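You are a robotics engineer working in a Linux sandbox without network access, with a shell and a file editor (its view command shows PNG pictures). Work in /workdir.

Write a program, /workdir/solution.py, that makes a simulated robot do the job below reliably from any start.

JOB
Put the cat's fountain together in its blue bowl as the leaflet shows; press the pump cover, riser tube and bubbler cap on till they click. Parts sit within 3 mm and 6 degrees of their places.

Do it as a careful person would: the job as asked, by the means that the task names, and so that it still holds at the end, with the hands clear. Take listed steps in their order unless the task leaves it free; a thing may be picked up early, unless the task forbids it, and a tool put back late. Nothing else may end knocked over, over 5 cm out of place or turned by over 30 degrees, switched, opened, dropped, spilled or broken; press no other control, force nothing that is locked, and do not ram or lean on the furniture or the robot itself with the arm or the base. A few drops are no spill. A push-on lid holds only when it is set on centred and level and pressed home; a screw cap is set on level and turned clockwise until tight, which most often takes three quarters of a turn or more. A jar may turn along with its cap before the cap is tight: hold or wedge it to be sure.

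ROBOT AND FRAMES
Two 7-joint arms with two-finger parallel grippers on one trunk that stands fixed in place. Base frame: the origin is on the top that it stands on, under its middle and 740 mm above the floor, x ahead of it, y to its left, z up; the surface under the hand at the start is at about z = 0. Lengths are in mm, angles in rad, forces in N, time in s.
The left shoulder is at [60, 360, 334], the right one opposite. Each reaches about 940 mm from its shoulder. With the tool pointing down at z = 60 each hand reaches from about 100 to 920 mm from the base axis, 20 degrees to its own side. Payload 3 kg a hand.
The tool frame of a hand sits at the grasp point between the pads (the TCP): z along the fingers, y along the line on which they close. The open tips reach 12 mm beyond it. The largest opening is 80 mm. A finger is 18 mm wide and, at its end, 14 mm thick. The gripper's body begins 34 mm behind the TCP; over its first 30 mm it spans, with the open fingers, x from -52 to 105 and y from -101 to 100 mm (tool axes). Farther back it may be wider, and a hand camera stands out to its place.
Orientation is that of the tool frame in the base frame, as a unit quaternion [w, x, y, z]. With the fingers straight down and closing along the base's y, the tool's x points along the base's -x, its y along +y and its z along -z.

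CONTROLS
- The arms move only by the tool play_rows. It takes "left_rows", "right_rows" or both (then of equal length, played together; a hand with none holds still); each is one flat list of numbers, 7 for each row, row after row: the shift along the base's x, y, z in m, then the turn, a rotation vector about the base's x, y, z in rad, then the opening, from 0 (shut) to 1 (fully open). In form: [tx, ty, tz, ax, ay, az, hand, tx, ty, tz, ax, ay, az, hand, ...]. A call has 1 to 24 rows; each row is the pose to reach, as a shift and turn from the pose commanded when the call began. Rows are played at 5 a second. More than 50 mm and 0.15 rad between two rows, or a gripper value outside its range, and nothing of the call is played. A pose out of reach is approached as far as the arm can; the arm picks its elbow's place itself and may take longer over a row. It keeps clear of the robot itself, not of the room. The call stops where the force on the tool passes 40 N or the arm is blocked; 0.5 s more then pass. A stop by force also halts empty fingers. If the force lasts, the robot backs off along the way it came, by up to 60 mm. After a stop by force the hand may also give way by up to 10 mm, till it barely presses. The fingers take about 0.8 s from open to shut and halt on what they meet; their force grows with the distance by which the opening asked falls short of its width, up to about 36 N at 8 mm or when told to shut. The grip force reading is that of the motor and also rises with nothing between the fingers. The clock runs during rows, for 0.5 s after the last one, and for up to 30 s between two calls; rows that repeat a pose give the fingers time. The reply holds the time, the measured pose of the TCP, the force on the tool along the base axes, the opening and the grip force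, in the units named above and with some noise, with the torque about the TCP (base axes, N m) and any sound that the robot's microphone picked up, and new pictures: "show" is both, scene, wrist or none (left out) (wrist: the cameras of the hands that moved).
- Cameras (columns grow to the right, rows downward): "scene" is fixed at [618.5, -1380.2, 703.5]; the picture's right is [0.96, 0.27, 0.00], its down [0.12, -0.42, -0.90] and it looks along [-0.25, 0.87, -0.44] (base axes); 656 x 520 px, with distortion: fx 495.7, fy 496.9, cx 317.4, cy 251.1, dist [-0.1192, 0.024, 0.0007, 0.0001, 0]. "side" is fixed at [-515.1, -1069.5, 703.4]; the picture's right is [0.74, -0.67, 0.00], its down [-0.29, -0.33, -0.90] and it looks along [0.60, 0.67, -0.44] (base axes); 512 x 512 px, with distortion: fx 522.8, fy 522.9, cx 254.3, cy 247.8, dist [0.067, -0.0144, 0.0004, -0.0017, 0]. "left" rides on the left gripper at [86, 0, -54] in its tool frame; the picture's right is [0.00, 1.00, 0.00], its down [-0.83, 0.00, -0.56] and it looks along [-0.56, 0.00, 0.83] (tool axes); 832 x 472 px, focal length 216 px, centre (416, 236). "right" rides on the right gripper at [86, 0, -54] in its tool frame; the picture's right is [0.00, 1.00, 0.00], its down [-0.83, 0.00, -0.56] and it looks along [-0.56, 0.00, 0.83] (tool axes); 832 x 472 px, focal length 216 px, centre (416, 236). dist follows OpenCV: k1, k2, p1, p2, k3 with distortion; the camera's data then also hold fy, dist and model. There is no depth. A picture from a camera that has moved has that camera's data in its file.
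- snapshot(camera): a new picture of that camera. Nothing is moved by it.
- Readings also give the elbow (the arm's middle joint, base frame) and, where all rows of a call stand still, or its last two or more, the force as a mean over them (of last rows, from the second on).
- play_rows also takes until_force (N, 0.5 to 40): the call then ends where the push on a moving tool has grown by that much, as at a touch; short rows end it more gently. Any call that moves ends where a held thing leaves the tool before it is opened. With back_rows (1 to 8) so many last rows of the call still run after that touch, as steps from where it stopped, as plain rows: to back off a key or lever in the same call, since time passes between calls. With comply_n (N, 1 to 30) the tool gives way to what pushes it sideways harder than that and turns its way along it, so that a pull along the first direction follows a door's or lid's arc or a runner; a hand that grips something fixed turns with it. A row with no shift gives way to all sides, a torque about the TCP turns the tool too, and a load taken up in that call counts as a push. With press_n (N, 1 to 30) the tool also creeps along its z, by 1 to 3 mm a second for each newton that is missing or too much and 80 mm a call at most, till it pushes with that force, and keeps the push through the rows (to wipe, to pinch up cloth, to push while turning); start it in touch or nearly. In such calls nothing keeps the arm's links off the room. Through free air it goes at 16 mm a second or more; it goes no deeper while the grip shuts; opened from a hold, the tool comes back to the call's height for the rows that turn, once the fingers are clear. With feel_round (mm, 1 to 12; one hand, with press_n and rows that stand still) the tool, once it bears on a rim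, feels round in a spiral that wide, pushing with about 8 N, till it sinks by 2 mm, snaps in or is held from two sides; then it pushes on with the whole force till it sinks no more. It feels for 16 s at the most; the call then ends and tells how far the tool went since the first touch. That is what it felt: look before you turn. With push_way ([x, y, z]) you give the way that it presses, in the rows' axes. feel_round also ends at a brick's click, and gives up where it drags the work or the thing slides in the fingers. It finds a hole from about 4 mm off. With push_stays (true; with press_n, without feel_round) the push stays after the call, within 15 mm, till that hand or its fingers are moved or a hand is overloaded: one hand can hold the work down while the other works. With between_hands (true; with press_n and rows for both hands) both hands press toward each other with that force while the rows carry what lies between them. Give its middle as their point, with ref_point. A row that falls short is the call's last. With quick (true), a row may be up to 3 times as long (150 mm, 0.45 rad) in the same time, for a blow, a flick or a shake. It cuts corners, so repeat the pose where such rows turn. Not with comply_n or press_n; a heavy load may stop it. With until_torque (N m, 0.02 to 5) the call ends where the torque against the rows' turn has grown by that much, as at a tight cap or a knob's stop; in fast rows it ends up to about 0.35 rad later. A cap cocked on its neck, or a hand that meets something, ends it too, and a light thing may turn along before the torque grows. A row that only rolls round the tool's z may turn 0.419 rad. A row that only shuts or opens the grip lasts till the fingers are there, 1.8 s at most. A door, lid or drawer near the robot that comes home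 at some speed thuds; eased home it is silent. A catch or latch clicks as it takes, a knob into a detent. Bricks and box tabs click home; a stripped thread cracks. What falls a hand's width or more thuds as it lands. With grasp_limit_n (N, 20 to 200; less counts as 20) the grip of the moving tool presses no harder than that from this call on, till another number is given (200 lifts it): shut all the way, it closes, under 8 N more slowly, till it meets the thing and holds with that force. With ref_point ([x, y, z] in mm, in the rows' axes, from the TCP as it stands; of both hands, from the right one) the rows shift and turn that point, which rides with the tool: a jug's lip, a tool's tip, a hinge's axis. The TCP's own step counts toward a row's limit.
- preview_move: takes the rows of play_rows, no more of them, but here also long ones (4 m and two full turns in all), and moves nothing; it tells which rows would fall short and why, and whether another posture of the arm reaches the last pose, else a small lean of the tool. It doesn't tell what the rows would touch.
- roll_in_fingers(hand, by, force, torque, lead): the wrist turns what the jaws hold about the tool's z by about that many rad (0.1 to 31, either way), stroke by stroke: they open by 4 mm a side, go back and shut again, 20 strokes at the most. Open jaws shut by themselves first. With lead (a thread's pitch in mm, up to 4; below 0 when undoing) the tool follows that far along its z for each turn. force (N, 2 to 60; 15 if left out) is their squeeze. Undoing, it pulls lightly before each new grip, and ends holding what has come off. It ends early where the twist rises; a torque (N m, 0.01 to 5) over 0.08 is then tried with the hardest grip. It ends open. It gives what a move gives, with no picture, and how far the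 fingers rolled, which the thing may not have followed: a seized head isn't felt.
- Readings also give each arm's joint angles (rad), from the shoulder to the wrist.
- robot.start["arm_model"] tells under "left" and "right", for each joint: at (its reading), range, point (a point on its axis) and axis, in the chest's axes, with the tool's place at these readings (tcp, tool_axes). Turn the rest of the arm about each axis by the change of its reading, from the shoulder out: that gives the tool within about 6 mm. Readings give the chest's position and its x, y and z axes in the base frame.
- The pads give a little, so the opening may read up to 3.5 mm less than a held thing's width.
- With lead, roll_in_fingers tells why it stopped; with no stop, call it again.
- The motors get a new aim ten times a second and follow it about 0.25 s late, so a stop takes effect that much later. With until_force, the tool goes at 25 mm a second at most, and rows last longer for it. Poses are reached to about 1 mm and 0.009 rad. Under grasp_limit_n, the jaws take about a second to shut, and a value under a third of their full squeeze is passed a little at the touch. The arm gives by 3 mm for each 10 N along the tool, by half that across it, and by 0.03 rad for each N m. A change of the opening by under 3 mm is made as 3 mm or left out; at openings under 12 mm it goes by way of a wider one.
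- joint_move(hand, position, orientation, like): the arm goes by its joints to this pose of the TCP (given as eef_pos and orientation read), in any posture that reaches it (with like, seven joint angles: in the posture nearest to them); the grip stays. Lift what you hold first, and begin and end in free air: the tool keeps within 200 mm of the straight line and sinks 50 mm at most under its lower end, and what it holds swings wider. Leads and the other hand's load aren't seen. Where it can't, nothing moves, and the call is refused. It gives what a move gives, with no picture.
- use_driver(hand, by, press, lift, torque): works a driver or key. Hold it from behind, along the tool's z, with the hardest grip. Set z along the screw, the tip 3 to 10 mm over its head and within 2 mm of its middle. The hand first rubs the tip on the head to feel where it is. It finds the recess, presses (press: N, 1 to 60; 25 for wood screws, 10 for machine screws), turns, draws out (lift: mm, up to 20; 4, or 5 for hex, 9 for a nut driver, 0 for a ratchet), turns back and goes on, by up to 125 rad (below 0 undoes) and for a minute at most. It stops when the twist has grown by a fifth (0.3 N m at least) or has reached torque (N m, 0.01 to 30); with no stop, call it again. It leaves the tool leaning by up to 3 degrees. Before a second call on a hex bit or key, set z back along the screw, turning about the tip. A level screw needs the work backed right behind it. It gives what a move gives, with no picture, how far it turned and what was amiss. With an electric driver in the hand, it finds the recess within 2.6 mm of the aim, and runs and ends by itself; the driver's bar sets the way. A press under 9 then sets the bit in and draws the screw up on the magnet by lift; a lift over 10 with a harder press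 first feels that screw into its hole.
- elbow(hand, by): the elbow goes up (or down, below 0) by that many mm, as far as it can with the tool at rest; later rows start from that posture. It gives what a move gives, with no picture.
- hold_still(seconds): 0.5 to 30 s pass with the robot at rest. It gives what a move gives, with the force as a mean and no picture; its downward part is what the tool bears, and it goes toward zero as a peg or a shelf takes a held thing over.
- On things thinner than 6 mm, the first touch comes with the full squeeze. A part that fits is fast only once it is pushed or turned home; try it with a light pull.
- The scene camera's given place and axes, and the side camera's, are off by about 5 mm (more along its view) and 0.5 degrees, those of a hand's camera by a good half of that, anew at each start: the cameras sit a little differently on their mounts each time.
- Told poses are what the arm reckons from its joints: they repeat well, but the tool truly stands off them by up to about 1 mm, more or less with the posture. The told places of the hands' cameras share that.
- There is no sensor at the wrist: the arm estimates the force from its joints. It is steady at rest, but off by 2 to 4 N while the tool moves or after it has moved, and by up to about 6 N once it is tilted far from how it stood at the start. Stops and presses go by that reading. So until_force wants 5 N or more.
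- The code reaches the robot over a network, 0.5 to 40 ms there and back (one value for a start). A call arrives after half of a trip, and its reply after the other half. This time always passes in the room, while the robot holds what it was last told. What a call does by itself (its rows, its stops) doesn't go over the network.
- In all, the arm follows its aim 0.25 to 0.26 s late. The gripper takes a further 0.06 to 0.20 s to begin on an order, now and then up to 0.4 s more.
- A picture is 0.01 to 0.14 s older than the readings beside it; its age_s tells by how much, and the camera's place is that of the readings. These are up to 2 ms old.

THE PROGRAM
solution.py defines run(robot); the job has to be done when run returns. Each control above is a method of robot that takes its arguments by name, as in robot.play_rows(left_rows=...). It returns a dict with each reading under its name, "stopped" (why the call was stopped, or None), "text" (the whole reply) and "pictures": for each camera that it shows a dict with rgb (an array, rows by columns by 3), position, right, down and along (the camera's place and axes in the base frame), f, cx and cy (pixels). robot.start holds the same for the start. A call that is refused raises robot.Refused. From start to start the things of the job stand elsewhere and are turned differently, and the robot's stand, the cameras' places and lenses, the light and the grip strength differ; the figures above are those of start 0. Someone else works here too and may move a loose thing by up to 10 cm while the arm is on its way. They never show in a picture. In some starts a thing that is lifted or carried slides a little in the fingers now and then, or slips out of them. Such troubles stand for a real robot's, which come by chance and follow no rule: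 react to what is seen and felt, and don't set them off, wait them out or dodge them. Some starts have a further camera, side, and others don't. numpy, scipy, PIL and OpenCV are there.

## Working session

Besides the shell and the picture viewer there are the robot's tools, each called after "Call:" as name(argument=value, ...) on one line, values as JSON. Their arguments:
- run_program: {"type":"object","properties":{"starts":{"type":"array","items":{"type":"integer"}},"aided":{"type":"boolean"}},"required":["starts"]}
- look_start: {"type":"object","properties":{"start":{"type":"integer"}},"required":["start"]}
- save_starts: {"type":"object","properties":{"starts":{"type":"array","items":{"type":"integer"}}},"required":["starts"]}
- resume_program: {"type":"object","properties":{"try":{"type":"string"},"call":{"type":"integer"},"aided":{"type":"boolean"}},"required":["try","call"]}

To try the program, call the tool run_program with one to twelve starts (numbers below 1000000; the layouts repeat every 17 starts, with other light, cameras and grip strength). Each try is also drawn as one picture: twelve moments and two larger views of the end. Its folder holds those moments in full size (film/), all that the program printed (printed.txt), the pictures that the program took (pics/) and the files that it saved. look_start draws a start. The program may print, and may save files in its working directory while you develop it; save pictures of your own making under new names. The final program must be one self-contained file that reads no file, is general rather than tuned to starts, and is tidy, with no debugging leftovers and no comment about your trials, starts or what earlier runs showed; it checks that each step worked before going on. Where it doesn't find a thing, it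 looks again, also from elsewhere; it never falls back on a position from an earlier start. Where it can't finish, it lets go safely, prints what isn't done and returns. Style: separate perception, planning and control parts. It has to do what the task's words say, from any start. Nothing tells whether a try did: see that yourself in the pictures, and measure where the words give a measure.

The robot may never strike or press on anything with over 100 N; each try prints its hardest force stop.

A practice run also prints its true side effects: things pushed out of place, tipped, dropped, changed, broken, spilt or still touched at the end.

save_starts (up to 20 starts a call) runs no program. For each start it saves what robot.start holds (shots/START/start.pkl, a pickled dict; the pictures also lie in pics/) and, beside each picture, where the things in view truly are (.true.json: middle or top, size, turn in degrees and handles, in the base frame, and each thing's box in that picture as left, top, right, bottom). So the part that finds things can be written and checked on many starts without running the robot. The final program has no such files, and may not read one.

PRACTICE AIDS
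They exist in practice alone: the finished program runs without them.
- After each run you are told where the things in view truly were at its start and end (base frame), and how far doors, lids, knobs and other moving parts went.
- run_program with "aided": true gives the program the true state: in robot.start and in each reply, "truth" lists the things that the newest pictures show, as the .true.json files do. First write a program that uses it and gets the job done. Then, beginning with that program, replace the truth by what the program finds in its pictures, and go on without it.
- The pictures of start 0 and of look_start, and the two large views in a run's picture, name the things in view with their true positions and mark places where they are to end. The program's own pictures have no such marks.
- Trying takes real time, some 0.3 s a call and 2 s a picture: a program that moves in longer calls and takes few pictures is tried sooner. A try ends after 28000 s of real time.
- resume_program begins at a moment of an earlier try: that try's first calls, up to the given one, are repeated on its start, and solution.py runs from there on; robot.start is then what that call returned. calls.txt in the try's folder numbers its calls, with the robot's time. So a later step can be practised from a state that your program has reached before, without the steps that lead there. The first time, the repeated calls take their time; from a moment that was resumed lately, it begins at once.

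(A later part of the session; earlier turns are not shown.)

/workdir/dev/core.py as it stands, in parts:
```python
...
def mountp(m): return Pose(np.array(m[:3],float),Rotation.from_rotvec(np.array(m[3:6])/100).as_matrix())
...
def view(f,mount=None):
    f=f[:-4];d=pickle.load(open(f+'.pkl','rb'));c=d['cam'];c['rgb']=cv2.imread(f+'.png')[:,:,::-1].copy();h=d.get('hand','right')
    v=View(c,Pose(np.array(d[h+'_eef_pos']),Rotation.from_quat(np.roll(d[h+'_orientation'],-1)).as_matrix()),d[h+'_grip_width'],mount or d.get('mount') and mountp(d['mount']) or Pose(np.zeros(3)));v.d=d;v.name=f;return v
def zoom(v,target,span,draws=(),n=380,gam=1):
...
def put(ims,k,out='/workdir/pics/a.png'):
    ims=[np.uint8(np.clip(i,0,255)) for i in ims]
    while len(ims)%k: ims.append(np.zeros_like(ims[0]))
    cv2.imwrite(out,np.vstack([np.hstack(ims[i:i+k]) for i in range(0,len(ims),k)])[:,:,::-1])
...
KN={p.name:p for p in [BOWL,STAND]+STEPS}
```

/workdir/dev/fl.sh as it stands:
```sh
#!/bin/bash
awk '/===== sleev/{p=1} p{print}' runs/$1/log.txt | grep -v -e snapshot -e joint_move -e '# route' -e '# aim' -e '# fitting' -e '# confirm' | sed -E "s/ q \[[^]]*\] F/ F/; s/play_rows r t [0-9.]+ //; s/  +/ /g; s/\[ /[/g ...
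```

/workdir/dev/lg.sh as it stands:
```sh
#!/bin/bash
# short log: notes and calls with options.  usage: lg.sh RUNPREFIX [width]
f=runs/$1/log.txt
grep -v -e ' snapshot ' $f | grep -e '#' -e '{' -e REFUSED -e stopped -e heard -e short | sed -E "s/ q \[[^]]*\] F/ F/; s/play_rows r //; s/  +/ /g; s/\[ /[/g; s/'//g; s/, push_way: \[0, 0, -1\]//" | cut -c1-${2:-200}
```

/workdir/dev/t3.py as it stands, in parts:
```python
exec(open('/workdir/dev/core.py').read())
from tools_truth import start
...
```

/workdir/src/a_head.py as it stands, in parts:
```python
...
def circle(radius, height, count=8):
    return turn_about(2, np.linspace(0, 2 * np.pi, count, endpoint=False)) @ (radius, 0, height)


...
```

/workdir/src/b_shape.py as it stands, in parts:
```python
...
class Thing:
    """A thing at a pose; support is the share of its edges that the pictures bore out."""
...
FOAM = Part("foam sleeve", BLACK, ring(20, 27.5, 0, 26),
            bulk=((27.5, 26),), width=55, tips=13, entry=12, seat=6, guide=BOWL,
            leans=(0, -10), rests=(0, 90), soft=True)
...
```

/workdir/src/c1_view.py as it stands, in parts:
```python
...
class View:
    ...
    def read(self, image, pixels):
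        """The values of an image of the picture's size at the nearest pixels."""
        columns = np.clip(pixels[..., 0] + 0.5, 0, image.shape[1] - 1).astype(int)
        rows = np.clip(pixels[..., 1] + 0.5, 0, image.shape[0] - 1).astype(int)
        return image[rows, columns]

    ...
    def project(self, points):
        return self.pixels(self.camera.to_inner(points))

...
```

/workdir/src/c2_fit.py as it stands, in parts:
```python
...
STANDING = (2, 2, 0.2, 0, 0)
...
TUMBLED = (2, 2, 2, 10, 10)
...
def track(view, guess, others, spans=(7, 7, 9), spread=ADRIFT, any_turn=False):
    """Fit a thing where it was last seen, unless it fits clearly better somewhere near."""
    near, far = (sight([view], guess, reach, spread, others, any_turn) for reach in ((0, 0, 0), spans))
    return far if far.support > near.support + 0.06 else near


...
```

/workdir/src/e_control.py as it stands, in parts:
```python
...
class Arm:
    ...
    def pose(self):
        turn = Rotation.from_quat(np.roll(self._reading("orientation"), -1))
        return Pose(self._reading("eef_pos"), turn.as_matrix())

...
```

View /workdir/runs/039_start423/film.png

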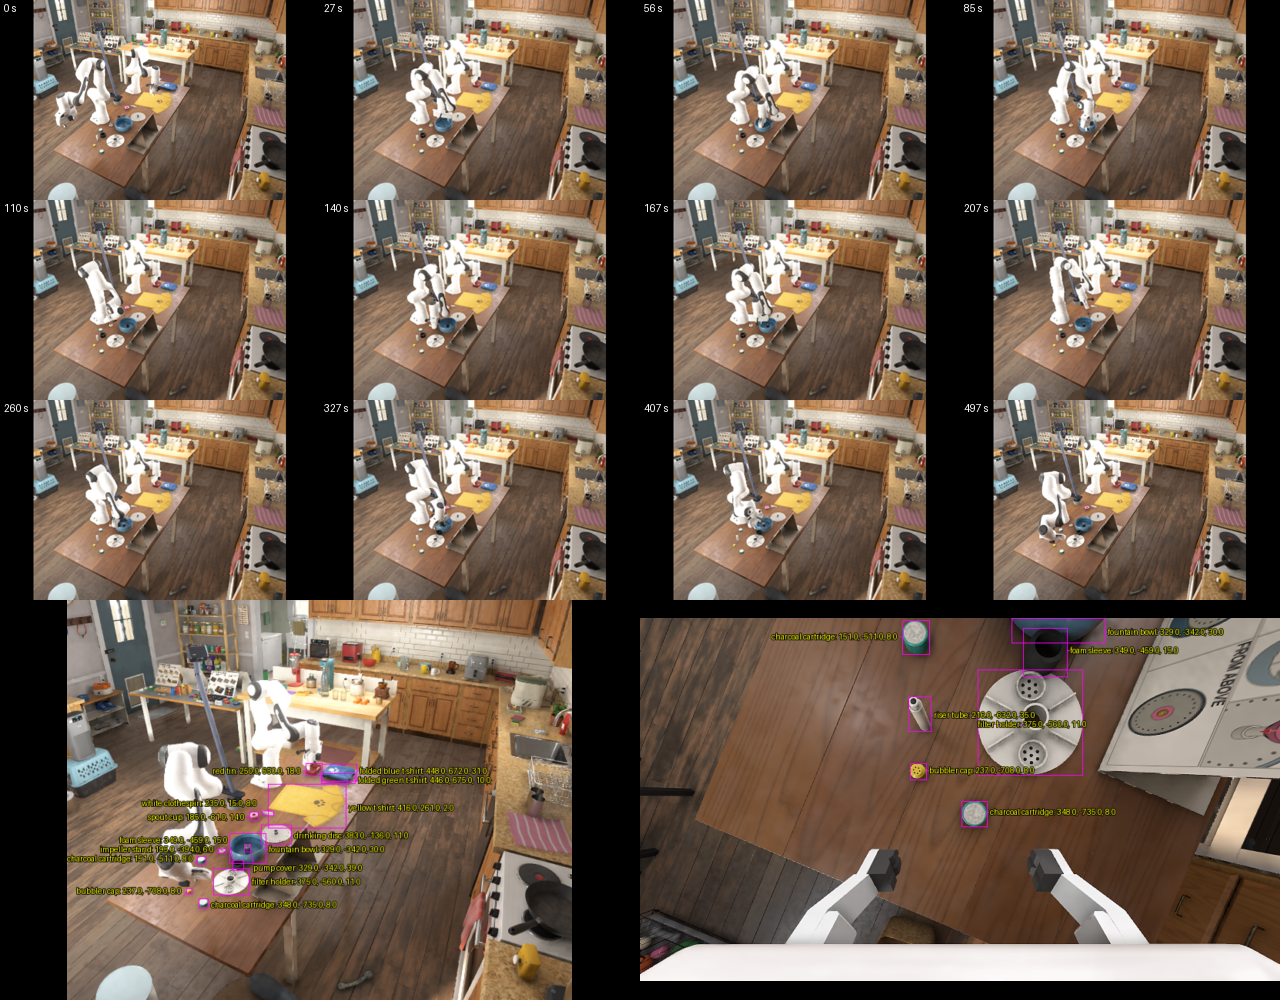

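```bash
cd /workdir && cat dev/core.py | head -80; ls runs/039_start423 | grep fetch_sleeve; for s in 415 419 424 426; do echo == $s; grep -n -B6 -A3 TROUBLE runs/039_start$s/log.txt | sed -E "s/ q \[[^]]*\] F/ F/; s/play_rows r //; s/  +/ /g; s/\[ /[/g; s/'//g" | cut -c1-220; done
```

```text
import glob,pickle,time,sys
sys.path.insert(0,"/workdir")
for _f in sorted(glob.glob('/workdir/src/*.py')): exec(compile(open(_f).read(),_f,'exec'))
np.set_printoptions(precision=2,suppress=True,linewidth=170)
def mountp(m): return Pose(np.array(m[:3],float),Rotation.from_rotvec(np.array(m[3:6])/100).as_matrix())
def m6(p): return np.r_[p.at,100*Rotation.from_matrix(p.axes).as_rotvec()]
def view(f,mount=None):
    f=f[:-4];d=pickle.load(open(f+'.pkl','rb'));c=d['cam'];c['rgb']=cv2.imread(f+'.png')[:,:,::-1].copy();h=d.get('hand','right')
    v=View(c,Pose(np.array(d[h+'_eef_pos']),Rotation.from_quat(np.roll(d[h+'_orientation'],-1)).as_matrix()),d[h+'_grip_width'],mount or d.get('mount') and mountp(d['mount']) or Pose(np.zeros(3)));v.d=d;v.name=f;return v
def zoom(v,target,span,draws=(),n=380,gam=1):
    a=np.asarray(target,float)-v.camera.at;D=np.linalg.norm(a);a/=D
    r=unit(np.cross(a,[0,0,1.]));cam=Pose(v.camera.at,np.c_[r,np.cross(a,r),a]);f=n*D/span
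    x,y=np.meshgrid(np.arange(n)-n/2+.5,np.arange(n)-n/2+.5)
    im=sample(v.rgb,v.project(cam.to_outer(np.stack([x,y,0*x+f],-1))));im=(255*(np.clip(im,0,255)/255.)**gam).astype(np.uint8)
    for k,t in enumerate(draws):
        P=cam.to_inner(t.pose.to_outer(v.edges_of(t.kind.shape,t.pose,[d for d in draws if d is not t],spacing=span/50*v.focal/D)[0]))
        for u in P[:,:2]/P[:,2:]*f+n/2-.5: cv2.circle(im,tuple(np.int32(np.round(u))),1,[(255,0,0),(0,255,0),(255,255,0),(0,255,255),(255,0,255)][k%5],-1)
    return im
def put(ims,k,out='/workdir/pics/a.png'):
    ims=[np.uint8(np.clip(i,0,255)) for i in ims]
    while len(ims)%k: ims.append(np.zeros_like(ims[0]))
    cv2.imwrite(out,np.vstack([np.hstack(ims[i:i+k]) for i in range(0,len(ims),k)])[:,:,::-1])
def tilt(p): return np.degrees(np.arccos(np.clip(p.axes[2,2],-1,1)))
KN={p.name:p for p in [BOWL,STAND]+STEPS}
s159_fetch_sleeve.pkl
s159_fetch_sleeve.png
s205_fetch_sleeve.pkl
s205_fetch_sleeve.png
s229_fetch_sleeve.pkl
s229_fetch_sleeve.png
s253_fetch_sleeve.pkl
s253_fetch_sleeve.png
s281_fetch_sleeve.pkl
s281_fetch_sleeve.png
s305_fetch_sleeve.pkl
s305_fetch_sleeve.png
s329_fetch_sleeve.pkl
s329_fetch_sleeve.png
== 415
48-31 joint_move r t 49.5 [206.6, -104.9, 83.6] F [-0.7, -0.4, 0.2] w 44.0 0.1 
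49-32 joint_move r t 51.2 [149.8, -217.1, 93.2] F [-1.3, -1.0, -0.8] w 44.0 0.1 
50-33 t 54.5 [148.8, -235.7, 28.1] F [-1.9, -1.6, 3.0] w 44.0 0.0 {until_force: 10} 
51-34 t 56.1 [148.7, -235.8, 28.0] F [-0.7, -2.6, 1.9] w 0.0 25.0 {grasp_limit_n: 40} 
52-35 t 57.2 [148.7, -235.8, 27.9] F [-0.7, -2.4, 1.8] w 44.4 0.1 
53-36 t 59.3 [149.5, -216.8, 93.1] F [0.0, -2.2, -1.0] w 44.4 0.0 
54: # !!!!! TROUBLE the fingers missed it | last: motor [148.3 -236.7 -0.1] tilt0.0 s0.71; motor [148.3 -236.7 -0.1] tilt0.0 s0.71
55-37 t 60.5 [149.5, -217.2, 109.7] F [0.0, -0.8, -1.0] w 44.4 0.2 {until_force: 15} 
56-38 t 61.6 [149.5, -217.2, 109.7] F [0.1, -0.9, -1.0] w 80.0 0.1 
57- # route 1 False
== 419
115-76 t 115.9 [334.5, -394.1, 98.3] F [-1.7, -0.8, -1.9] w 43.8 0.0 
116- # route 2 False
117-77 joint_move r t 117.7 [351.2, -285.8, 104.2] F [-0.6, 0.1, -1.5] w 43.8 0.1 
118-78 joint_move r t 119.4 [309.7, -152.2, 119.2] F [-3.4, -0.2, -1.9] w 43.8 0.1 
119-79 joint_move r t 120.7 [222.5, -203.8, 52.3] F [-1.3, 0.9, -0.8] w 43.8 0.1 
120-80 snapshot s080_fetch_cover
121: # !!!!! TROUBLE it is not where it was seen | last: cover [222.4 -203.3 0. ] tilt0.0 s0.15; cover [220.4 -202.1 -0. ] tilt0.0 s0.19
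122-81 t 123.6 [222.2, -203.0, 109.8] F [-1.6, -1.2, -0.8] w 43.8 0.1 {until_force: 15} 
123-82 t 124.7 [222.2, -203.0, 109.7] F [-1.8, -1.2, -0.9] w 79.9 0.0 
124- # route 1 False
--
161- # confirm cover [189.9 -108.6 -0. ] tilt0.0 s0.79 
162-109 t 167.4 [189.6, -108.8, 15.4] F [-1.7, 0.3, -0.4] w 43.8 0.1 {until_force: 10} 
163-110 t 168.8 [189.6, -108.8, 15.6] F [-1.5, 0.3, 0.0] w 31.2 27.7 {grasp_limit_n: 40} 
164-111 t 170.3 [189.8, -108.9, 52.3] F [-1.6, 1.1, -1.7] w 31.2 28.0 
165- # route 2 True
166-112 joint_move r t 172.0 [256.4, -190.2, 75.7] F [0.0, 1.1, -0.4] w 0.0 21.6 stopped (right hand): the held thing left the tool; the commanded pose is now the measured [stopped (right hand): the held thing left the t
167: # !!!!! TROUBLE the right arm was stopped on its way: stopped (right hand): the held thing left the tool; the commanded pose is now the measured one | last: cover [189.9 -108.6 -0. ] tilt0.0 s0.79; cover [189.9 -108
168-113 t 173.9 [255.0, -189.2, 109.4] F [-2.3, -0.2, -0.5] w 0.0 22.0 {until_force: 15} 
169-114 t 175.2 [255.0, -189.1, 109.3] F [-2.4, -0.3, -0.4] w 80.1 0.2 
170- # route 3 False
--
296-203 joint_move r t 300.7 [376.2, -609.0, 48.2] F [-2.5, -0.6, -0.8] w 53.9 0.1 
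297-204 snapshot s204_fetch_holder
298- # confirm holde [375.8 -609.9 -0.1] tilt0.0 s0.70 
299-205 t 303.4 [375.3, -610.2, 25.3] F [-2.1, 0.2, -0.7] w 53.9 0.1 {until_force: 10} 
300-206 t 304.3 [375.3, -610.2, 25.3] F [-1.9, 0.2, -1.1] w 40.3 28.4 {grasp_limit_n: 40} 
301-207 t 305.8 [375.8, -610.2, 48.2] F [-2.7, 0.6, -2.6] w 0.0 21.0 stopped in row 4 (right hand): the held thing left the tool; the commanded pose is now the 
302: # !!!!! TROUBLE it slipped out of the fingers | last: holde [375.8 -609.9 -0.1] tilt0.0 s0.70; holde [375.8 -609.9 -0.1] tilt0.0 s0.70
303-208 t 308.8 [375.6, -610.4, 110.1] F [-2.9, -0.4, -0.1] w 0.0 20.5 {until_force: 15} 
304-209 t 310.3 [375.6, -610.3, 109.9] F [-2.8, -0.3, -0.2] w 79.9 0.0 
305- # route 1 False
== 424
59-38 joint_move r t 61.2 [375.3, -134.0, 142.8] F [-2.5, -1.6, 0.0] w 18.5 0.1 
60-39 joint_move r t 62.9 [208.0, -310.9, 89.2] F [-2.8, -0.9, 1.1] w 18.5 0.0 
61-40 snapshot s040_stage_motor
62- # confirm motor [167.1 -310.8 -0.1] tilt0.0 s0.68 
63- # staging None
64- # making_room None
65: # !!!!! TROUBLE there is no way to grip it | last: motor [167.1 -310.8 -0.1] tilt0.0 s0.68; motor [167.1 -310.8 -0.1] tilt0.0 s0.68
66-41 t 64.5 [208.1, -310.3, 109.8] F [-2.0, -2.1, 2.4] w 18.5 0.1 {until_force: 15} 
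67-42 t 65.8 [208.1, -310.2, 109.8] F [-2.0, -2.1, 2.4] w 79.9 0.1 
68- # route 1 False
== 426
59-38 joint_move r t 58.8 [387.3, -399.1, 274.6] F [1.1, -0.3, -3.1] w 17.7 0.0 
60-39 joint_move r t 60.7 [214.4, -330.5, 88.9] F [0.0, -1.3, -0.6] w 17.7 0.1 
61-40 snapshot s040_stage_motor
62- # confirm motor [173. -330.2 -0.1] tilt0.0 s0.72 
63- # staging None
64- # making_room None
65: # !!!!! TROUBLE there is no way to grip it | last: motor [173. -330.2 -0.1] tilt0.0 s0.72; motor [173. -330.2 -0.1] tilt0.0 s0.71
66-41 t 62.3 [214.9, -330.2, 110.1] F [-0.2, -2.2, -2.0] w 17.7 0.0 {until_force: 15} 
67-42 t 63.6 [214.9, -330.2, 110.0] F [-0.3, -2.2, -1.9] w 80.0 0.1 
68- # route 1 False
--
97-60 joint_move r t 92.1 [623.8, -19.2, 407.0] F [-0.7, -1.2, -2.5] w 17.0 0.0 
98-61 joint_move r t 96.2 [262.9, -196.1, 122.7] F [1.3, 0.1, 0.1] w 17.0 0.1 
99-62 joint_move r t 97.8 [239.1, -308.2, 86.6] F [0.4, 0.8, -1.0] w 17.0 0.1 
100-63 snapshot s063_slide_bowl_motor
101-64 t 99.8 [237.7, -308.8, 70.5] F [-0.2, -1.2, -0.8] w 17.0 0.0 {until_force: 10} stopped in row 4 (right hand): the arm was blocked (arm near the robots body); the comman 
102-65 t 100.7 [237.9, -307.6, 86.5] F [0.3, -0.2, -1.8] w 17.0 0.0 
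103: # !!!!! TROUBLE something is in the fingers way | last: bowl [315.1 -352.8 -0.2] tilt0.0 s0.66; bowl [315.1 -352.8 -0.2] tilt0.0 s0.66
104-66 t 101.4 [237.8, -307.7, 88.3] F [0.3, -0.9, -1.5] w 17.0 0.0 {until_force: 15} ["right hand out of reach, approached as far as the arm can: row 1 (row 1: the arm would meet the robots body; short by 10.0 mm and 0.
105-67 t 102.7 [237.8, -307.7, 88.2] F [0.3, -1.1, -1.7] w 79.7 0.1 
106- # route 2 False
```

```bash
cd /workdir && cat > dev/v1.py <<'E'
exec(open('/workdir/dev/core.py').read())
import sys
def things(v): return [Thing(KN[n],mountp(m)) for n,m in v.d['things']]
v=view('runs/039_start423/s205_fetch_sleeve.png');T=things(v);t=[x for x in T if x.kind is FOAM][0];o=[x for x in T if x is not t]
a=track(v,t,o,(7,7,0),STANDING,True);b=track(v,t,o,any_turn=True);c=track(v,t,o,(7,7,9),TUMBLED,True)
for x in (a,b,c): print(x.pose.at,np.degrees(x.tilt),x.support)
w=view(sorted(glob.glob('runs/039_start415/s0*stage_motor.png'))[0])
put([zoom(v,t.middle,130,[],gam=.6),zoom(v,t.middle,130,[a],gam=.6),zoom(v,t.middle,130,[c],gam=.6),zoom(w,(148,-236,11),130,[],gam=.6)],4)
E
python3 dev/v1.py; sed -n 30,56p runs/039_start415/log.txt | cut -c1-250; sed -n 57,75p runs/039_start415/log.txt | grep '#' | cut -c1-400;  bash dev/lg.sh 039_start426 250 | head -60
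```

```text
[ 349.38 -457.72    0.33] 0.0 0.3016561269760132
[ 349.78 -459.59    1.97] 3.4009241401737937 0.669786274433136
[ 349.8  -459.65    2.  ] 3.4844583065735586 0.6757941246032715
   # route 1 False
21 joint_move r t 29.4 [369.2, -350.2, 95.9] q [-0.49, 0.31, 0.63, 2.47, 2.72, -0.46, 0.47] F [-2.1, -1.5, 0.4] w 80.0 0.1   
22 snapshot s022_look_from_motor
   # calibrate [1.31 1.09 5.22 0.17 0.04 0.09] bowl [ 309.7 -351.     0. ] tilt0.0 s0.73
   # inventory disc [ 366.3 -131.4   -0. ] tilt0.0 s0.87; holde [ 375.7 -560.5   -0. ] tilt0.0 s0.77; tube [ 239.9 -703.7    0. ] tilt0.0 s0.84; sleev [ 218.7 -574.2   -0. ] tilt0.0 s0.86; cup [ 100.3 -111.1   -0. ] tilt0.0 s0.82; cap [ 384.6 -753.7 
   # fitting ===== motor [ 147.9 -237.2   -0. ] tilt0.0 s0.79 None
   # route 2 False
23 joint_move r t 37.4 [330.6, -261.5, 138.8] q [-0.66, 0.13, 1.17, 2.59, 2.74, -0.48, -0.96] F [0.2, -3.1, 0.2] w 80.0 0.1   
24 joint_move r t 39.9 [263.7, -233.0, 143.2] q [-0.76, -0.02, 1.65, 2.71, 2.71, -0.51, -2.34] F [1.0, -1.6, 0.9] w 80.0 0.0   
25 joint_move r t 41.2 [158.7, -234.2, 98.6] q [-0.43, 0.34, 1.31, 2.82, 2.71, -0.47, -2.09] F [0.3, -0.6, 0.0] w 80.0 0.2   
26 snapshot s026_stage_motor
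   # confirm motor [ 148.3 -236.7   -0.1] tilt0.0 s0.71 
   # staging lean -45 h 85 90 roll 0 put [ 171. -227.    0.] q [ 0.44 -0.06  0.78  2.93 -0.19  1.02 -0.12] [ 0.47  0.02  0.65  2.94 -0.4   0.96 -0.08]
27 play_rows r t 42.8 [159.1, -234.1, 98.6] q [-0.43, 0.35, 1.31, 2.82, 2.71, -0.47, -2.1] F [0.2, -0.5, 0.0] w 44.0 0.1   
   # route 3 False
28 joint_move r t 44.6 [423.4, -252.7, 196.3] q [-0.92, 0.09, 1.4, 2.42, 2.67, -0.5, -2.19] F [-1.5, -0.6, 0.3] w 44.0 0.1   
29 joint_move r t 46.2 [427.0, -223.6, 160.5] q [-0.58, 0.03, 1.23, 2.62, 2.08, -0.23, -1.73] F [-0.2, -2.1, -0.3] w 44.0 0.1   
30 joint_move r t 47.7 [353.2, -160.4, 115.1] q [-0.19, -0.04, 1.04, 2.86, 1.39, 0.04, -1.14] F [0.9, -2.2, 0.1] w 44.0 0.2   
31 joint_move r t 49.5 [206.6, -104.9, 83.6] q [0.1, -0.05, 0.92, 2.9, 0.59, 0.53, -0.63] F [-0.7, -0.4, 0.2] w 44.0 0.1   
32 joint_move r t 51.2 [149.8, -217.1, 93.2] q [0.38, -0.06, 0.83, 2.93, -0.18, 1.02, -0.13] F [-1.3, -1.0, -0.8] w 44.0 0.1   
33 play_rows r t 54.5 [148.8, -235.7, 28.1] q [0.44, 0.3, 0.58, 2.9, -0.61, 0.86, 0.2] F [-1.9, -1.6, 3.0] w 44.0 0.0 {'until_force': 10}  
34 play_rows r t 56.1 [148.7, -235.8, 28.0] q [0.44, 0.3, 0.58, 2.9, -0.61, 0.86, 0.2] F [-0.7, -2.6, 1.9] w 0.0 25.0 {'grasp_limit_n': 40}  
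35 play_rows r t 57.2 [148.7, -235.8, 27.9] q [0.44, 0.3, 0.58, 2.9, -0.62, 0.86, 0.2] F [-0.7, -2.4, 1.8] w 44.4 0.1   
36 play_rows r t 59.3 [149.5, -216.8, 93.1] q [0.44, -0.06, 0.77, 2.94, -0.18, 1.01, -0.12] F [0.0, -2.2, -1.0] w 44.4 0.0   
   # !!!!! TROUBLE the fingers missed it | last: motor [ 148.3 -236.7   -0.1] tilt0.0 s0.71; motor [ 148.3 -236.7   -0.1] tilt0.0 s0.71
37 play_rows r t 60.5 [149.5, -217.2, 109.7] q [0.48, -0.16, 0.77, 2.94, -0.1, 1.07, -0.19] F [0.0, -0.8, -1.0] w 44.4 0.2 {'until_force': 15}  
38 play_rows r t 61.6 [149.5, -217.2, 109.7] q [0.48, -0.16, 0.77, 2.94, -0.1, 1.07, -0.19] F [0.1, -0.9, -1.0] w 80.0 0.1   
   # route 1 False
   # route 1 False
   # route 1 False
   # route 1 False
   # route 1 False
   # inventory disc [ 366.3 -131.4   -0. ] tilt0.0 s0.87; holde [ 375.7 -560.5   -0. ] tilt0.0 s0.77; tube [ 239.9 -703.7    0. ] tilt0.0 s0.84; sleev [ 218.7 -574.2   -0. ] tilt0.0 s0.86; cup [ 100.3 -111.1   -0. ] tilt0.0 s0.82; cap [ 384.6 -753.7   -0. ] tilt0.0 s0.83; cover [ 214.5 -176.2    0. ] tilt0.0 s0.77; stand [ 170.8 -438.8   -0. ] tilt0.0 s0.76; cartr [ 141.4 -526.3   -0. ] tilt0.0 s0
   # route 2 False
 # route 1 False
 # route 1 False
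 # route 1 False
 # route 1 False
 # route 1 False
 # route 1 False
 # route 2 False
 # route 1 False
 # route 1 False
 # route 1 False
 # calibrate [-0.72 -1.12 1.16 0.78 -0.21 0.16] bowl [310.5 -349.7 0. ] tilt0.0 s0.61
 # inventory disc [381.2 -144.9 0. ] tilt0.0 s0.83; holde [375.6 -559.6 -0. ] tilt0.0 s0.81; tube [161.3 -573.9 -0. ] tilt0.0 s0.82; cup [97.5 -115.4 0. ] tilt0.0 s0.82; cap [402.6 -718.1 -0. ] tilt0.0 s0.81; stand [144.6 -456.4 0. ] tilt0.0 s0.76; s
 # fitting ===== motor [172.6 -330.5 0. ] tilt0.0 s0.68 None
 # route 2 False
 # confirm motor [173.6 -329.9 -0. ] tilt0.0 s0.68 
 # staging None
 # making_room [67.61 -18.12 0. ]
 # route 2 False
31 t 48.0 [374.3, -286.0, 57.1] F [-0.6, -0.8, 0.8] w 17.6 0.0 {until_force: 10} 
32 t 49.9 [373.8, -286.5, 57.0] F [-1.2, -0.2, 0.4] w 5.4 19.4 {grasp_limit_n: 20} 
33 t 53.2 [442.0, -304.3, 55.8] F [-3.0, 1.2, -1.8] w 6.7 20.5 {until_force: 15} 
 # slide_bowl bowl [378.7 -367.5 -0.1] tilt0.0 s0.15; bowl [371.6 -356.7 -0.4] tilt0.0 s0.62 20s
 # fitting ===== motor [173.6 -329.9 -0. ] tilt0.0 s0.68 None
 # route 2 False
 # confirm motor [173. -330.2 -0.1] tilt0.0 s0.72 
 # staging None
 # making_room None
 # !!!!! TROUBLE there is no way to grip it | last: motor [173. -330.2 -0.1] tilt0.0 s0.72; motor [173. -330.2 -0.1] tilt0.0 s0.71
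41 t 62.3 [214.9, -330.2, 110.1] F [-0.2, -2.2, -2.0] w 17.7 0.0 {until_force: 15} 
 # route 1 False
 # route 1 False
 # route 1 False
 # route 1 False
 # route 1 False
 # inventory disc [381.2 -144.9 0. ] tilt0.0 s0.83; holde [375.6 -559.6 -0. ] tilt0.0 s0.81; tube [161.3 -573.9 -0. ] tilt0.0 s0.82; cup [97.5 -115.4 0. ] tilt0.0 s0.82; cap [402.6 -718.1 -0. ] tilt0.0 s0.81; stand [144.6 -456.4 0. ] tilt0.0 s0.76; s
 # fitting ===== motor [173. -330.2 -0.1] tilt0.0 s0.72 None
 # route 1 False
 # confirm motor [173.2 -329.9 -0.1] tilt0.0 s0.65 
 # staging None
 # making_room [67.61 -18.12 0. ]
 # route 4 False
64 t 99.8 [237.7, -308.8, 70.5] F [-0.2, -1.2, -0.8] w 17.0 0.0 {until_force: 10} stopped in row 4 (right hand): the arm was blocked (arm near the robots body); the comman 
 # !!!!! TROUBLE something is in the fingers way | last: bowl [315.1 -352.8 -0.2] tilt0.0 s0.66; bowl [315.1 -352.8 -0.2] tilt0.0 s0.66
66 t 101.4 [237.8, -307.7, 88.3] F [0.3, -0.9, -1.5] w 17.0 0.0 {until_force: 15} ["right hand out of reach, approached as far as the arm can: row 1 (row 1: the arm would meet the robots body; short by 10.0 mm and 0.0 rad)"]
 # route 2 False
 # route 1 False
 # route 1 False
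 # route 1 False
 # route 1 False
 # inventory disc [381.2 -144.9 0. ] tilt0.0 s0.83; holde [375.6 -559.6 -0. ] tilt0.0 s0.81; tube [161.3 -573.9 -0. ] tilt0.0 s0.82; cup [97.5 -115.4 0. ] tilt0.0 s0.82; cap [402.6 -718.1 -0. ] tilt0.0 s0.81; stand [144.6 -456.4 0. ] tilt0.0 s0.76; s
 # fitting ===== motor [173.2 -329.9 -0.1] tilt0.0 s0.65 None
 # route 1 False
 # confirm motor [173. -330.3 -0.1] tilt0.0 s0.69 
 # staging None
 # making_room [67.61 -18.12 0. ]
 # route 2 False
88 t 132.4 [378.2, -288.9, 57.2] F [-0.2, 0.2, 0.6] w 18.4 0.0 {until_force: 10} 
89 t 133.7 [377.9, -289.1, 57.1] F [-1.2, -0.4, 1.0] w 4.2 19.4 {grasp_limit_n: 20} 
90 t 137.6 [446.5, -307.5, 56.1] F [-1.3, 0.3, -0.6] w 5.5 18.1 {until_force: 15} 
 # slide_bowl bowl [383.3 -370.5 0. ] tilt0.0 s0.22; bowl [380. -365.8 -0.1] tilt0.0 s0.60 19s
```

View /workdir/pics/a.png

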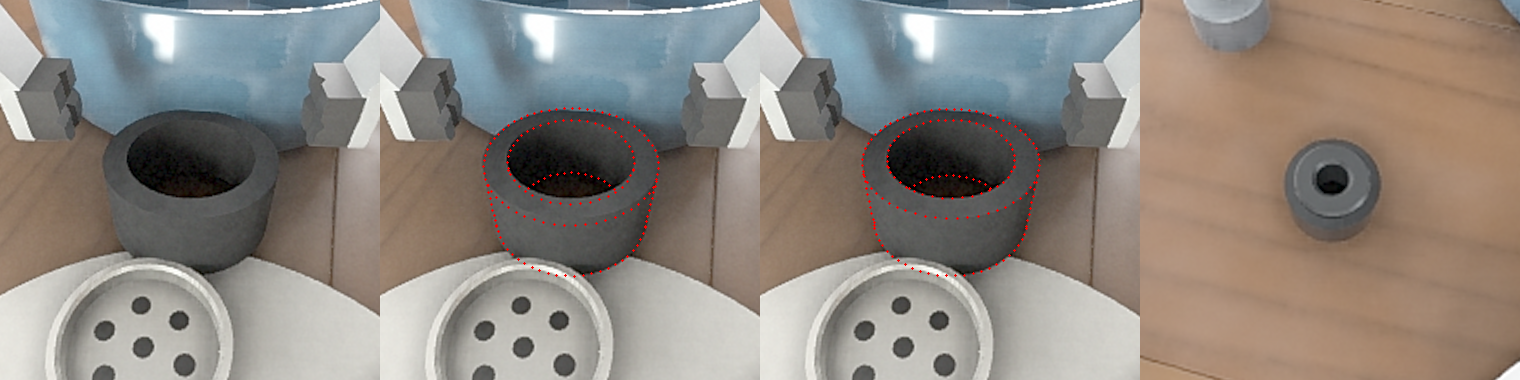

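```bash
cd /workdir && bash dev/lg.sh 039_start426 250 | sed -n '60,95p'; grep -n -B8 -A3 -i "passed\|40 N" runs/039_start426/log.txt | sed -E "s/play_rows r //; s/  +/ /g; s/\[ /[/g; s/'//g" | cut -c1-300 | head -40; echo; bash dev/lg.sh 039_start424 250 | grep -e slide_bowl -e making_room -e 'grasp_limit_n: 20' -A1 | head -50
```

```text
 # slide_bowl bowl [383.3 -370.5 0. ] tilt0.0 s0.22; bowl [380. -365.8 -0.1] tilt0.0 s0.60 19s
 # fitting ===== motor [173. -330.3 -0.1] tilt0.0 s0.69 None
 # route 3 False
 # confirm motor [173.1 -329.8 -0.1] tilt0.0 s0.69 
 # staging lean -55 h 13 90 roll 0 put [238. -303. 0.] q [-1.27 -0.77 1.82 2.82 0.69 1.44 -0.62] [-1.72 -0.13 2.57 2.91 -0.63 1.01 -0.16]
 # route 1 False
101 t 154.0 [176.8, -328.4, 27.8] F [-1.4, -2.9, 0.4] w 44.5 0.1 {until_force: 10} stopped in row 10 (right hand): the force on the tool passed its limit at 40 N (the readin 
102 t 155.4 [176.8, -328.4, 27.8] F [-1.6, -2.8, 0.4] w 30.1 32.1 {grasp_limit_n: 40} 
 # route 2 True
 # watch_held motor in grip [-0.36 -0.39 -1.13] [-0.06 0.76] s0.59 0.60
108 t 163.7 [236.6, -298.1, 38.1] F [-0.7, -2.7, 0.9] w 30.0 32.2 {until_force: 10} 
109 t 165.4 [237.9, -298.3, 28.2] F [-1.3, -3.1, 1.7] w 30.0 31.6 {until_force: 6} 
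 # fitting ===== motor [237.9 -302.9 0. ] tilt0.0 s1.00 lean 0 h 150 -165 roll 0 put [380. -366. 6.] q [0.28 0.21 0.24 2.85 2.64 -0.1 1.54] [-0.47 0.33 0.56 2.43 2.73 -0.46 0.17]
 # route 2 False
 # confirm motor [238.4 -304. -0.1] tilt0.0 s0.72 
119 t 179.4 [238.5, -304.0, 21.9] F [-0.8, -0.3, 0.6] w 44.0 0.0 {until_force: 10} 
120 t 180.8 [238.1, -304.3, 22.0] F [-0.5, -0.2, 0.2] w 30.4 31.7 {grasp_limit_n: 40} 
 # route 2 True
 # watch_held motor in grip [0.36 0.35 -0.16] [-0.3 0.16] s0.67 0.67
 # aim [380.1 -366.4 6.4] | bowl [380.1 -366.4 0.4] tilt0.0 s0.67; bowl [380.1 -366.4 0.4] tilt0.0 s0.67
125 t 188.5 [379.5, -365.7, 42.6] F [0.0, -0.4, 1.4] w 30.4 31.8 {until_force: 10} 
 # watch_held motor in grip [0.25 0.39 -0.01] [-0.18 -0.03] s0.61 0.61
 # aim [380.1 -366.4 6.1] | bowl [380.1 -366.4 0.1] tilt0.0 s0.62; bowl [380.1 -366.4 0.1] tilt0.0 s0.62
128 t 191.6 [379.8, -365.9, 28.2] F [0.7, -1.3, 3.2] w 30.4 31.5 {until_force: 15} 
 # check_seated motor [379.9 -366. 5.9] tilt0.5 s0.60; motor [380.5 -365.8 6.7] tilt0.7 s0.59 
 # route 2 False
136 t 204.0 [301.0, -323.8, 57.1] F [-0.7, 0.2, 0.3] w 18.4 0.1 {until_force: 10} 
137 t 205.4 [301.0, -323.9, 57.0] F [-0.5, 0.1, 0.5] w 5.2 32.1 {grasp_limit_n: 20} 
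138 t 208.9 [238.8, -309.2, 56.4] F [-3.3, -1.0, -0.6] w 5.2 18.6 {until_force: 15} stopped in row 12 (right hand): the force on the tool changed by as much as was asked; the 
 # slide_bowl bowl [317.4 -351.1 0.2] tilt0.0 s0.37; bowl [318. -349.8 -0.8] tilt0.0 s0.62 21s
 # fitting ===== impel [144.1 -458.1 4. ] tilt0.0 s0.69 None
 # route 4 False
 # confirm impel [144.4 -456.9 4. ] tilt0.0 s0.72 
 # staging lean -45 h -98 -75 roll 0 put [214. -457. 0.] q [-2.46 -0.61 1.43 2.99 0.86 1.38 -0.3 ] [-2.32 -0.6 1.69 2.86 0.92 1.35 -0.3 ]
 # route 3 False
156 t 238.8 [145.4, -457.4, 39.9] F [1.0, -1.4, 0.1] w 31.2 0.1 {until_force: 10} 
149-96 joint_move r t 145.1 [314.5, -482.3, 228.8] q [-1.84, -0.84, 1.56, 2.43, 0.23, 1.68, -1.01] F [-0.4, -3.4, -1.6] w 18.5 0.1 
150-97 joint_move r t 147.2 [214.1, -330.2, 89.0] q [-1.03, -0.82, 1.56, 2.99, 0.98, 1.29, -0.6] F [-0.8, -2.2, 0.0] w 18.5 0.1 
151-98 snapshot s098_stage_motor
152- # confirm motor [173.1 -329.8 -0.1] tilt0.0 s0.69 
153- # staging lean -55 h 13 90 roll 0 put [238. -303. 0.] q [-1.27 -0.77 1.82 2.82 0.69 1.44 -0.62] [-1.72 -0.13 2.57 2.91 -0.63 1.01 -0.16]
154-99 t 149.3 [214.3, -330.3, 89.0] q [-1.03, -0.82, 1.56, 2.99, 0.98, 1.29, -0.6] F [-0.7, -2.1, -0.1] w 44.5 0.1 
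155- # route 1 False
156-100 joint_move r t 150.5 [196.3, -324.9, 91.8] q [-1.28, -0.73, 1.82, 2.83, 0.67, 1.41, -0.59] F [-1.2, -3.3, -1.0] w 44.5 0.1 
157:101 t 154.0 [176.8, -328.4, 27.8] q [-1.52, -0.81, 2.17, 2.8, 0.87, 1.27, -0.67] F [-1.4, -2.9, 0.4] w 44.5 0.1 {until_force: 10} stopped in row 10 (right hand): the force on the tool passed its limit at 40 N (the readin 
158-102 t 155.4 [176.8, -328.4, 27.8] q [-1.52, -0.81, 2.17, 2.8, 0.86, 1.27, -0.67] F [-1.6, -2.8, 0.4] w 30.1 32.1 {grasp_limit_n: 40} 
159-103 t 157.5 [196.8, -324.8, 92.1] q [-1.3, -0.7, 1.82, 2.83, 0.65, 1.4, -0.58] F [-1.4, -2.8, -2.4] w 30.0 31.5 
160- # route 2 True

 # making_room [70. 0. 0.]
 # route 2 False
--
33 t 53.6 [373.2, -286.7, 57.0] F [-2.1, -0.5, 0.6] w 5.5 17.2 {grasp_limit_n: 20} 
34 t 57.0 [444.6, -287.0, 55.5] F [-4.4, -2.5, 1.7] w 6.3 18.2 {until_force: 15} 
 # slide_bowl bowl [381.7 -349.9 -0.1] tilt0.0 s0.18; bowl [374.4 -341. -0.3] tilt0.0 s0.64 21s
 # fitting ===== motor [167.2 -310.7 -0. ] tilt0.0 s0.75 None
--
 # making_room None
 # !!!!! TROUBLE there is no way to grip it | last: motor [167.1 -310.8 -0.1] tilt0.0 s0.68; motor [167.1 -310.8 -0.1] tilt0.0 s0.68
--
 # making_room [67.61 -18.12 0. ]
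 # route 3 False
--
64 t 100.3 [236.3, -298.7, 57.3] F [-1.6, -4.5, 1.1] w 4.1 18.1 {grasp_limit_n: 20} 
65 t 103.7 [305.1, -317.1, 56.8] F [-4.0, -0.8, 1.0] w 4.1 17.6 {until_force: 15} 
 # slide_bowl bowl [382.4 -360.3 0.2] tilt0.0 s0.69; bowl [382.4 -360.3 0.2] tilt0.0 s0.69 26s
 # fitting ===== motor [167.1 -310.3 -0.1] tilt0.0 s0.70 None
--
112 t 170.6 [327.2, -431.0, 56.5] F [-1.2, -1.0, 1.9] w 5.5 17.6 {grasp_limit_n: 20} 
113 t 174.1 [254.3, -421.5, 56.6] F [2.0, -3.7, 1.2] w 6.7 18.5 {until_force: 15} 
 # slide_bowl bowl [310.1 -351. -0.7] tilt0.0 s0.19; bowl [317.4 -360.2 0.3] tilt0.0 s0.61 19s
 # fitting ===== impel [153.2 -414.6 4. ] tilt0.0 s0.77 None
--
 # making_room [67.61 18.12 0. ]
 # route 3 False
--
129 t 196.3 [381.9, -297.6, 56.8] F [0.7, -1.7, 0.6] w 5.5 17.0 {grasp_limit_n: 20} 
130 t 199.6 [448.9, -279.1, 56.0] F [-5.5, -4.2, 0.8] w 5.9 18.5 {until_force: 15} 
 # slide_bowl bowl [386.1 -341.6 0.4] tilt0.0 s0.24; bowl [381.7 -337.6 -0.2] tilt0.0 s0.59 20s
 # fitting ===== impel [152. -414.5 4. ] tilt0.0 s0.86 None
--
174 t 259.7 [307.7, -388.5, 57.3] F [2.1, -1.2, 0.9] w 4.1 17.3 {grasp_limit_n: 20} 
175 t 262.9 [243.3, -410.6, 56.2] F [-0.3, -0.6, 0.8] w 4.1 17.4 {until_force: 15} 
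 # slide_bowl bowl [315.7 -359.7 1.1] tilt0.0 s0.31; bowl [314.1 -357.6 0.3] tilt0.0 s0.60 18s
 # fitting ===== cover [253. -126.9 -0. ] tilt0.0 s0.75 lean 0 h -60 -150 roll 0 put [313. -358. 24.] q [0.56 0.39 0.44 2.49 2.62 -0.34 -0.62] [-0.64 0.23 0.79 2.67 2.64 -0.35 0.1 ]
```

```bash
cd /workdir && sed -n 40,105p runs/039_start426/log.txt | sed -E "s/play_rows r //; s/  +/ /g; s/\[ /[/g; s/'//g" | cut -c1-260; ls runs/039_start426/*.png | head -30 | xargs -n1 basename | tr '\n' ' '
```

```text
26 snapshot s026_stage_motor
 # confirm motor [173.6 -329.9 -0. ] tilt0.0 s0.68 
 # staging None
 # making_room [67.61 -18.12 0. ]
27 t 43.0 [214.1, -330.6, 89.5] q [-1.0, -0.66, 1.47, 3.01, 0.86, 1.16, -0.52] F [1.2, -0.4, -0.5] w 17.6 0.0 
 # route 2 False
28 joint_move r t 44.5 [305.8, -404.0, 135.0] q [-1.25, -1.02, 1.36, 2.95, 1.12, 1.26, 0.05] F [-0.3, 1.5, 0.0] w 17.6 0.1 
29 joint_move r t 46.1 [373.9, -286.4, 86.7] q [-1.14, -0.57, 1.69, 2.85, 1.23, 0.6, 0.19] F [-0.6, -1.0, -1.5] w 17.6 0.0 
30 snapshot s030_slide_bowl_motor
31 t 48.0 [374.3, -286.0, 57.1] q [-1.35, -0.57, 1.92, 2.8, 1.38, 0.55, 0.07] F [-0.6, -0.8, 0.8] w 17.6 0.0 {until_force: 10} 
32 t 49.9 [373.8, -286.5, 57.0] q [-1.35, -0.58, 1.92, 2.8, 1.38, 0.55, 0.08] F [-1.2, -0.2, 0.4] w 5.4 19.4 {grasp_limit_n: 20} 
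33 t 53.2 [442.0, -304.3, 55.8] q [-1.59, -0.7, 1.99, 2.62, 1.31, 0.65, 0.04] F [-3.0, 1.2, -1.8] w 6.7 20.5 {until_force: 15} 
34 t 54.1 [442.6, -304.7, 57.3] q [-1.59, -0.69, 1.98, 2.62, 1.31, 0.65, 0.04] F [-1.4, 0.5, -1.9] w 17.7 0.0 
35 t 55.2 [441.9, -304.4, 86.9] q [-1.46, -0.65, 1.83, 2.66, 1.19, 0.68, 0.11] F [0.2, -0.6, -2.3] w 17.7 0.0 
36 snapshot s036_slide_bowl_motor
 # slide_bowl bowl [378.7 -367.5 -0.1] tilt0.0 s0.15; bowl [371.6 -356.7 -0.4] tilt0.0 s0.62 20s
 # fitting ===== motor [173.6 -329.9 -0. ] tilt0.0 s0.68 None
 # route 2 False
37 joint_move r t 57.3 [432.2, -365.4, 163.4] q [-1.47, -0.66, 1.41, 2.63, 1.02, 1.15, 0.26] F [0.0, 0.0, -1.8] w 17.7 0.0 
38 joint_move r t 58.8 [387.3, -399.1, 274.6] q [-1.45, -0.74, 0.97, 2.59, 0.89, 1.67, 0.39] F [1.1, -0.3, -3.1] w 17.7 0.0 
39 joint_move r t 60.7 [214.4, -330.5, 88.9] q [-1.02, -0.72, 1.51, 3.0, 0.91, 1.21, -0.55] F [0.0, -1.3, -0.6] w 17.7 0.1 
40 snapshot s040_stage_motor
 # confirm motor [173. -330.2 -0.1] tilt0.0 s0.72 
 # staging None
 # making_room None
 # !!!!! TROUBLE there is no way to grip it | last: motor [173. -330.2 -0.1] tilt0.0 s0.72; motor [173. -330.2 -0.1] tilt0.0 s0.71
41 t 62.3 [214.9, -330.2, 110.1] q [-0.92, -0.78, 1.38, 3.01, 0.85, 1.3, -0.54] F [-0.2, -2.2, -2.0] w 17.7 0.0 {until_force: 15} 
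42 t 63.6 [214.9, -330.2, 110.0] q [-0.92, -0.78, 1.38, 3.01, 0.85, 1.3, -0.54] F [-0.3, -2.2, -1.9] w 80.0 0.1 
 # route 1 False
43 joint_move r t 66.8 [183.5, -693.6, 187.4] q [-1.88, 0.02, 0.72, 2.43, -0.12, 1.29, -0.12] F [0.1, -0.9, -0.4] w 80.0 0.0 
44 snapshot s044_look_from_motor
 # route 1 False
45 joint_move r t 69.2 [359.1, -710.8, 187.5] q [-1.37, 0.21, 0.69, 2.24, -0.63, 1.23, -0.52] F [-0.6, -2.3, -0.7] w 80.0 0.0 
46 snapshot s046_look_from_motor
 # route 1 False
47 joint_move r t 71.8 [361.3, -424.8, 187.9] q [-0.81, -0.14, 0.63, 2.58, 0.03, 1.26, -0.12] F [0.6, -2.3, 0.1] w 80.0 0.1 
48 snapshot s048_look_from_motor
 # route 1 False
49 joint_move r t 73.5 [360.7, -119.5, 187.2] q [-0.22, 0.06, 0.77, 2.4, 0.26, 1.23, 0.38] F [-0.2, -3.0, -0.7] w 80.0 0.0 
50 snapshot s050_look_from_motor
 # route 1 False
51 joint_move r t 74.9 [183.2, -46.3, 187.4] q [0.1, -0.08, 1.04, 2.49, 0.16, 1.28, 0.07] F [-0.3, -1.6, -0.9] w 80.0 0.1 
52 snapshot s052_look_from_motor
 # inventory disc [381.2 -144.9 0. ] tilt0.0 s0.83; holde [375.6 -559.6 -0. ] tilt0.0 s0.81; tube [161.3 -573.9 -0. ] tilt0.0 s0.82; cup [97.5 -115.4 0. ] tilt0.0 s0.82; cap [402.6 -718.1 -0. ] tilt0.0 s0.81; stand [144.6 -456.4 0. ] tilt0.0 s0.76; sleev [222.
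 # fitting ===== motor [173. -330.2 -0.1] tilt0.0 s0.72 None
 # route 1 False
53 joint_move r t 79.4 [222.3, -168.5, 144.8] q [-0.43, -0.39, 1.25, 2.75, 0.52, 1.25, -0.22] F [-0.9, -0.1, 0.2] w 80.0 0.1 
54 joint_move r t 81.2 [213.9, -330.7, 89.0] q [-1.02, -0.72, 1.52, 3.0, 0.91, 1.21, -0.55] F [-0.1, -0.3, -0.2] w 80.0 0.1 
55 snapshot s055_stage_motor
 # confirm motor [173.2 -329.9 -0.1] tilt0.0 s0.65 
 # staging None
 # making_room [67.61 -18.12 0. ]
56 t 85.3 [213.9, -330.4, 88.8] q [-1.02, -0.72, 1.52, 3.0, 0.91, 1.21, -0.55] F [-0.3, -0.5, 0.0] w 17.0 0.1 
 # route 4 False
57 joint_move r t 86.7 [294.2, -368.8, 130.5] q [-1.01, -0.76, 1.38, 2.91, 0.63, 1.06, -0.75] F [-1.4, -1.8, 0.1] w 17.0 0.0 
58 joint_move r t 88.6 [425.3, -322.7, 165.8] q [-1.15, -0.51, 1.58, 2.63, -0.2, 0.89, -0.8] F [-2.2, -2.9, -0.8] w 17.0 0.1 
59 joint_move r t 90.3 [563.9, -174.9, 243.1] q [-1.29, -0.3, 1.79, 2.36, -0.98, 0.72, -0.89] F [-1.5, -1.7, -0.9] w 17.0 0.1 
60 joint_move r t 92.1 [623.8, -19.2, 407.0] q [-1.32, -0.13, 1.88, 2.08, -1.74, 0.51, -0.96] F [-0.7, -1.2, -2.5] w 17.0 0.0 
61 joint_move r t 96.2 [262.9, -196.1, 122.7] q [-1.78, 0.06, 2.14, 2.79, -2.6, -0.26, 1.64] F [1.3, 0.1, 0.1] w 17.0 0.1 
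62 joint_move r t 97.8 [239.1, -308.2, 86.6] q [-1.64, -0.14, 1.7, 2.9, -2.56, -0.27, 1.58] F [0.4, 0.8, -1.0] w 17.0 0.1 
63 snapshot s063_slide_bowl_motor
64 t 99.8 [237.7, -308.8, 70.5] q [-2.05, -0.15, 2.06, 2.91, -2.44, -0.21, 1.42] F [-0.2, -1.2, -0.8] w 17.0 0.0 {until_force: 10} stopped in row 4 (right hand): the arm was blocked (arm near the robots body); the comman 
65 t 100.7 [237.9, -307.6, 86.5] q [-1.7, -0.12, 1.79, 2.88, -2.66, -0.26, 1.72] F [0.3, -0.2, -1.8] w 17.0 0.0 
 # !!!!! TROUBLE something is in the fingers way | last: bowl [315.1 -352.8 -0.2] tilt0.0 s0.66; bowl [315.1 -352.8 -0.2] tilt0.0 s0.66
66 t 101.4 [237.8, -307.7, 88.3] q [-1.66, -0.12, 1.76, 2.88, -2.69, -0.27, 1.76] F [0.3, -0.9, -1.5] w 17.0 0.0 {until_force: 15} ["right hand out of reach, approached as far as the arm can: row 1 (row 1: the arm would meet the robots body; short by 10.0 mm a
67 t 102.7 [237.8, -307.7, 88.2] q [-1.66, -0.12, 1.76, 2.88, -2.68, -0.26, 1.75] F [0.3, -1.1, -1.7] w 79.7 0.1 
film.png s004_look_from_motor.png s006_look_from_motor.png s008_look_from_motor.png s010_look_from_motor.png s012_look_from_motor.png s016_look_from_motor.png s018_look_from_motor.png s020_look_from_motor.png s022_look_from_motor.png s026_stage_motor.png s030_slide_bowl_motor.png s036_slide_bowl_motor.png s040_stage_motor.png s044_look_from_motor.png s046_look_from_motor.png s048_look_from_motor.png s050_look_from_motor.png s052_look_from_motor.png s055_stage_motor.png s063_slide_bowl_motor.png s072_look_from_motor.png s074_look_from_motor.png s076_look_from_motor.png s078_look_from_motor.png s080_look_from_motor.png s083_stage_motor.png s087_slide_bowl_motor.png s093_slide_bowl_motor.png s098_stage_motor.png 
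```

```bash
cd /workdir && cat > dev/v2.py <<'E'
exec(open('/workdir/dev/core.py').read())
import sys
r='runs/039_start426/'
ims=[]
for n in ('s030_slide_bowl_motor','s036_slide_bowl_motor','s040_stage_motor','s048_look_from_motor','s055_stage_motor','s063_slide_bowl_motor'):
    v=view(r+n+'.png'); im=v.rgb.copy()
    for c,col in (((310.5,-349.7,0),(255,0,0)),((371.6,-356.7,0),(0,255,0))):
        for u in v.project(np.array(c)+circle(90,60,60)): cv2.circle(im,tuple(np.int32(u)),1,col,-1)
    cv2.putText(im,n,(5,20),0,.7,(255,255,0),2)
    ims.append(cv2.resize(im,None,fx=.75,fy=.75))
put(ims,2)
E
python3 dev/v2.py
```

```text
(no output)
```

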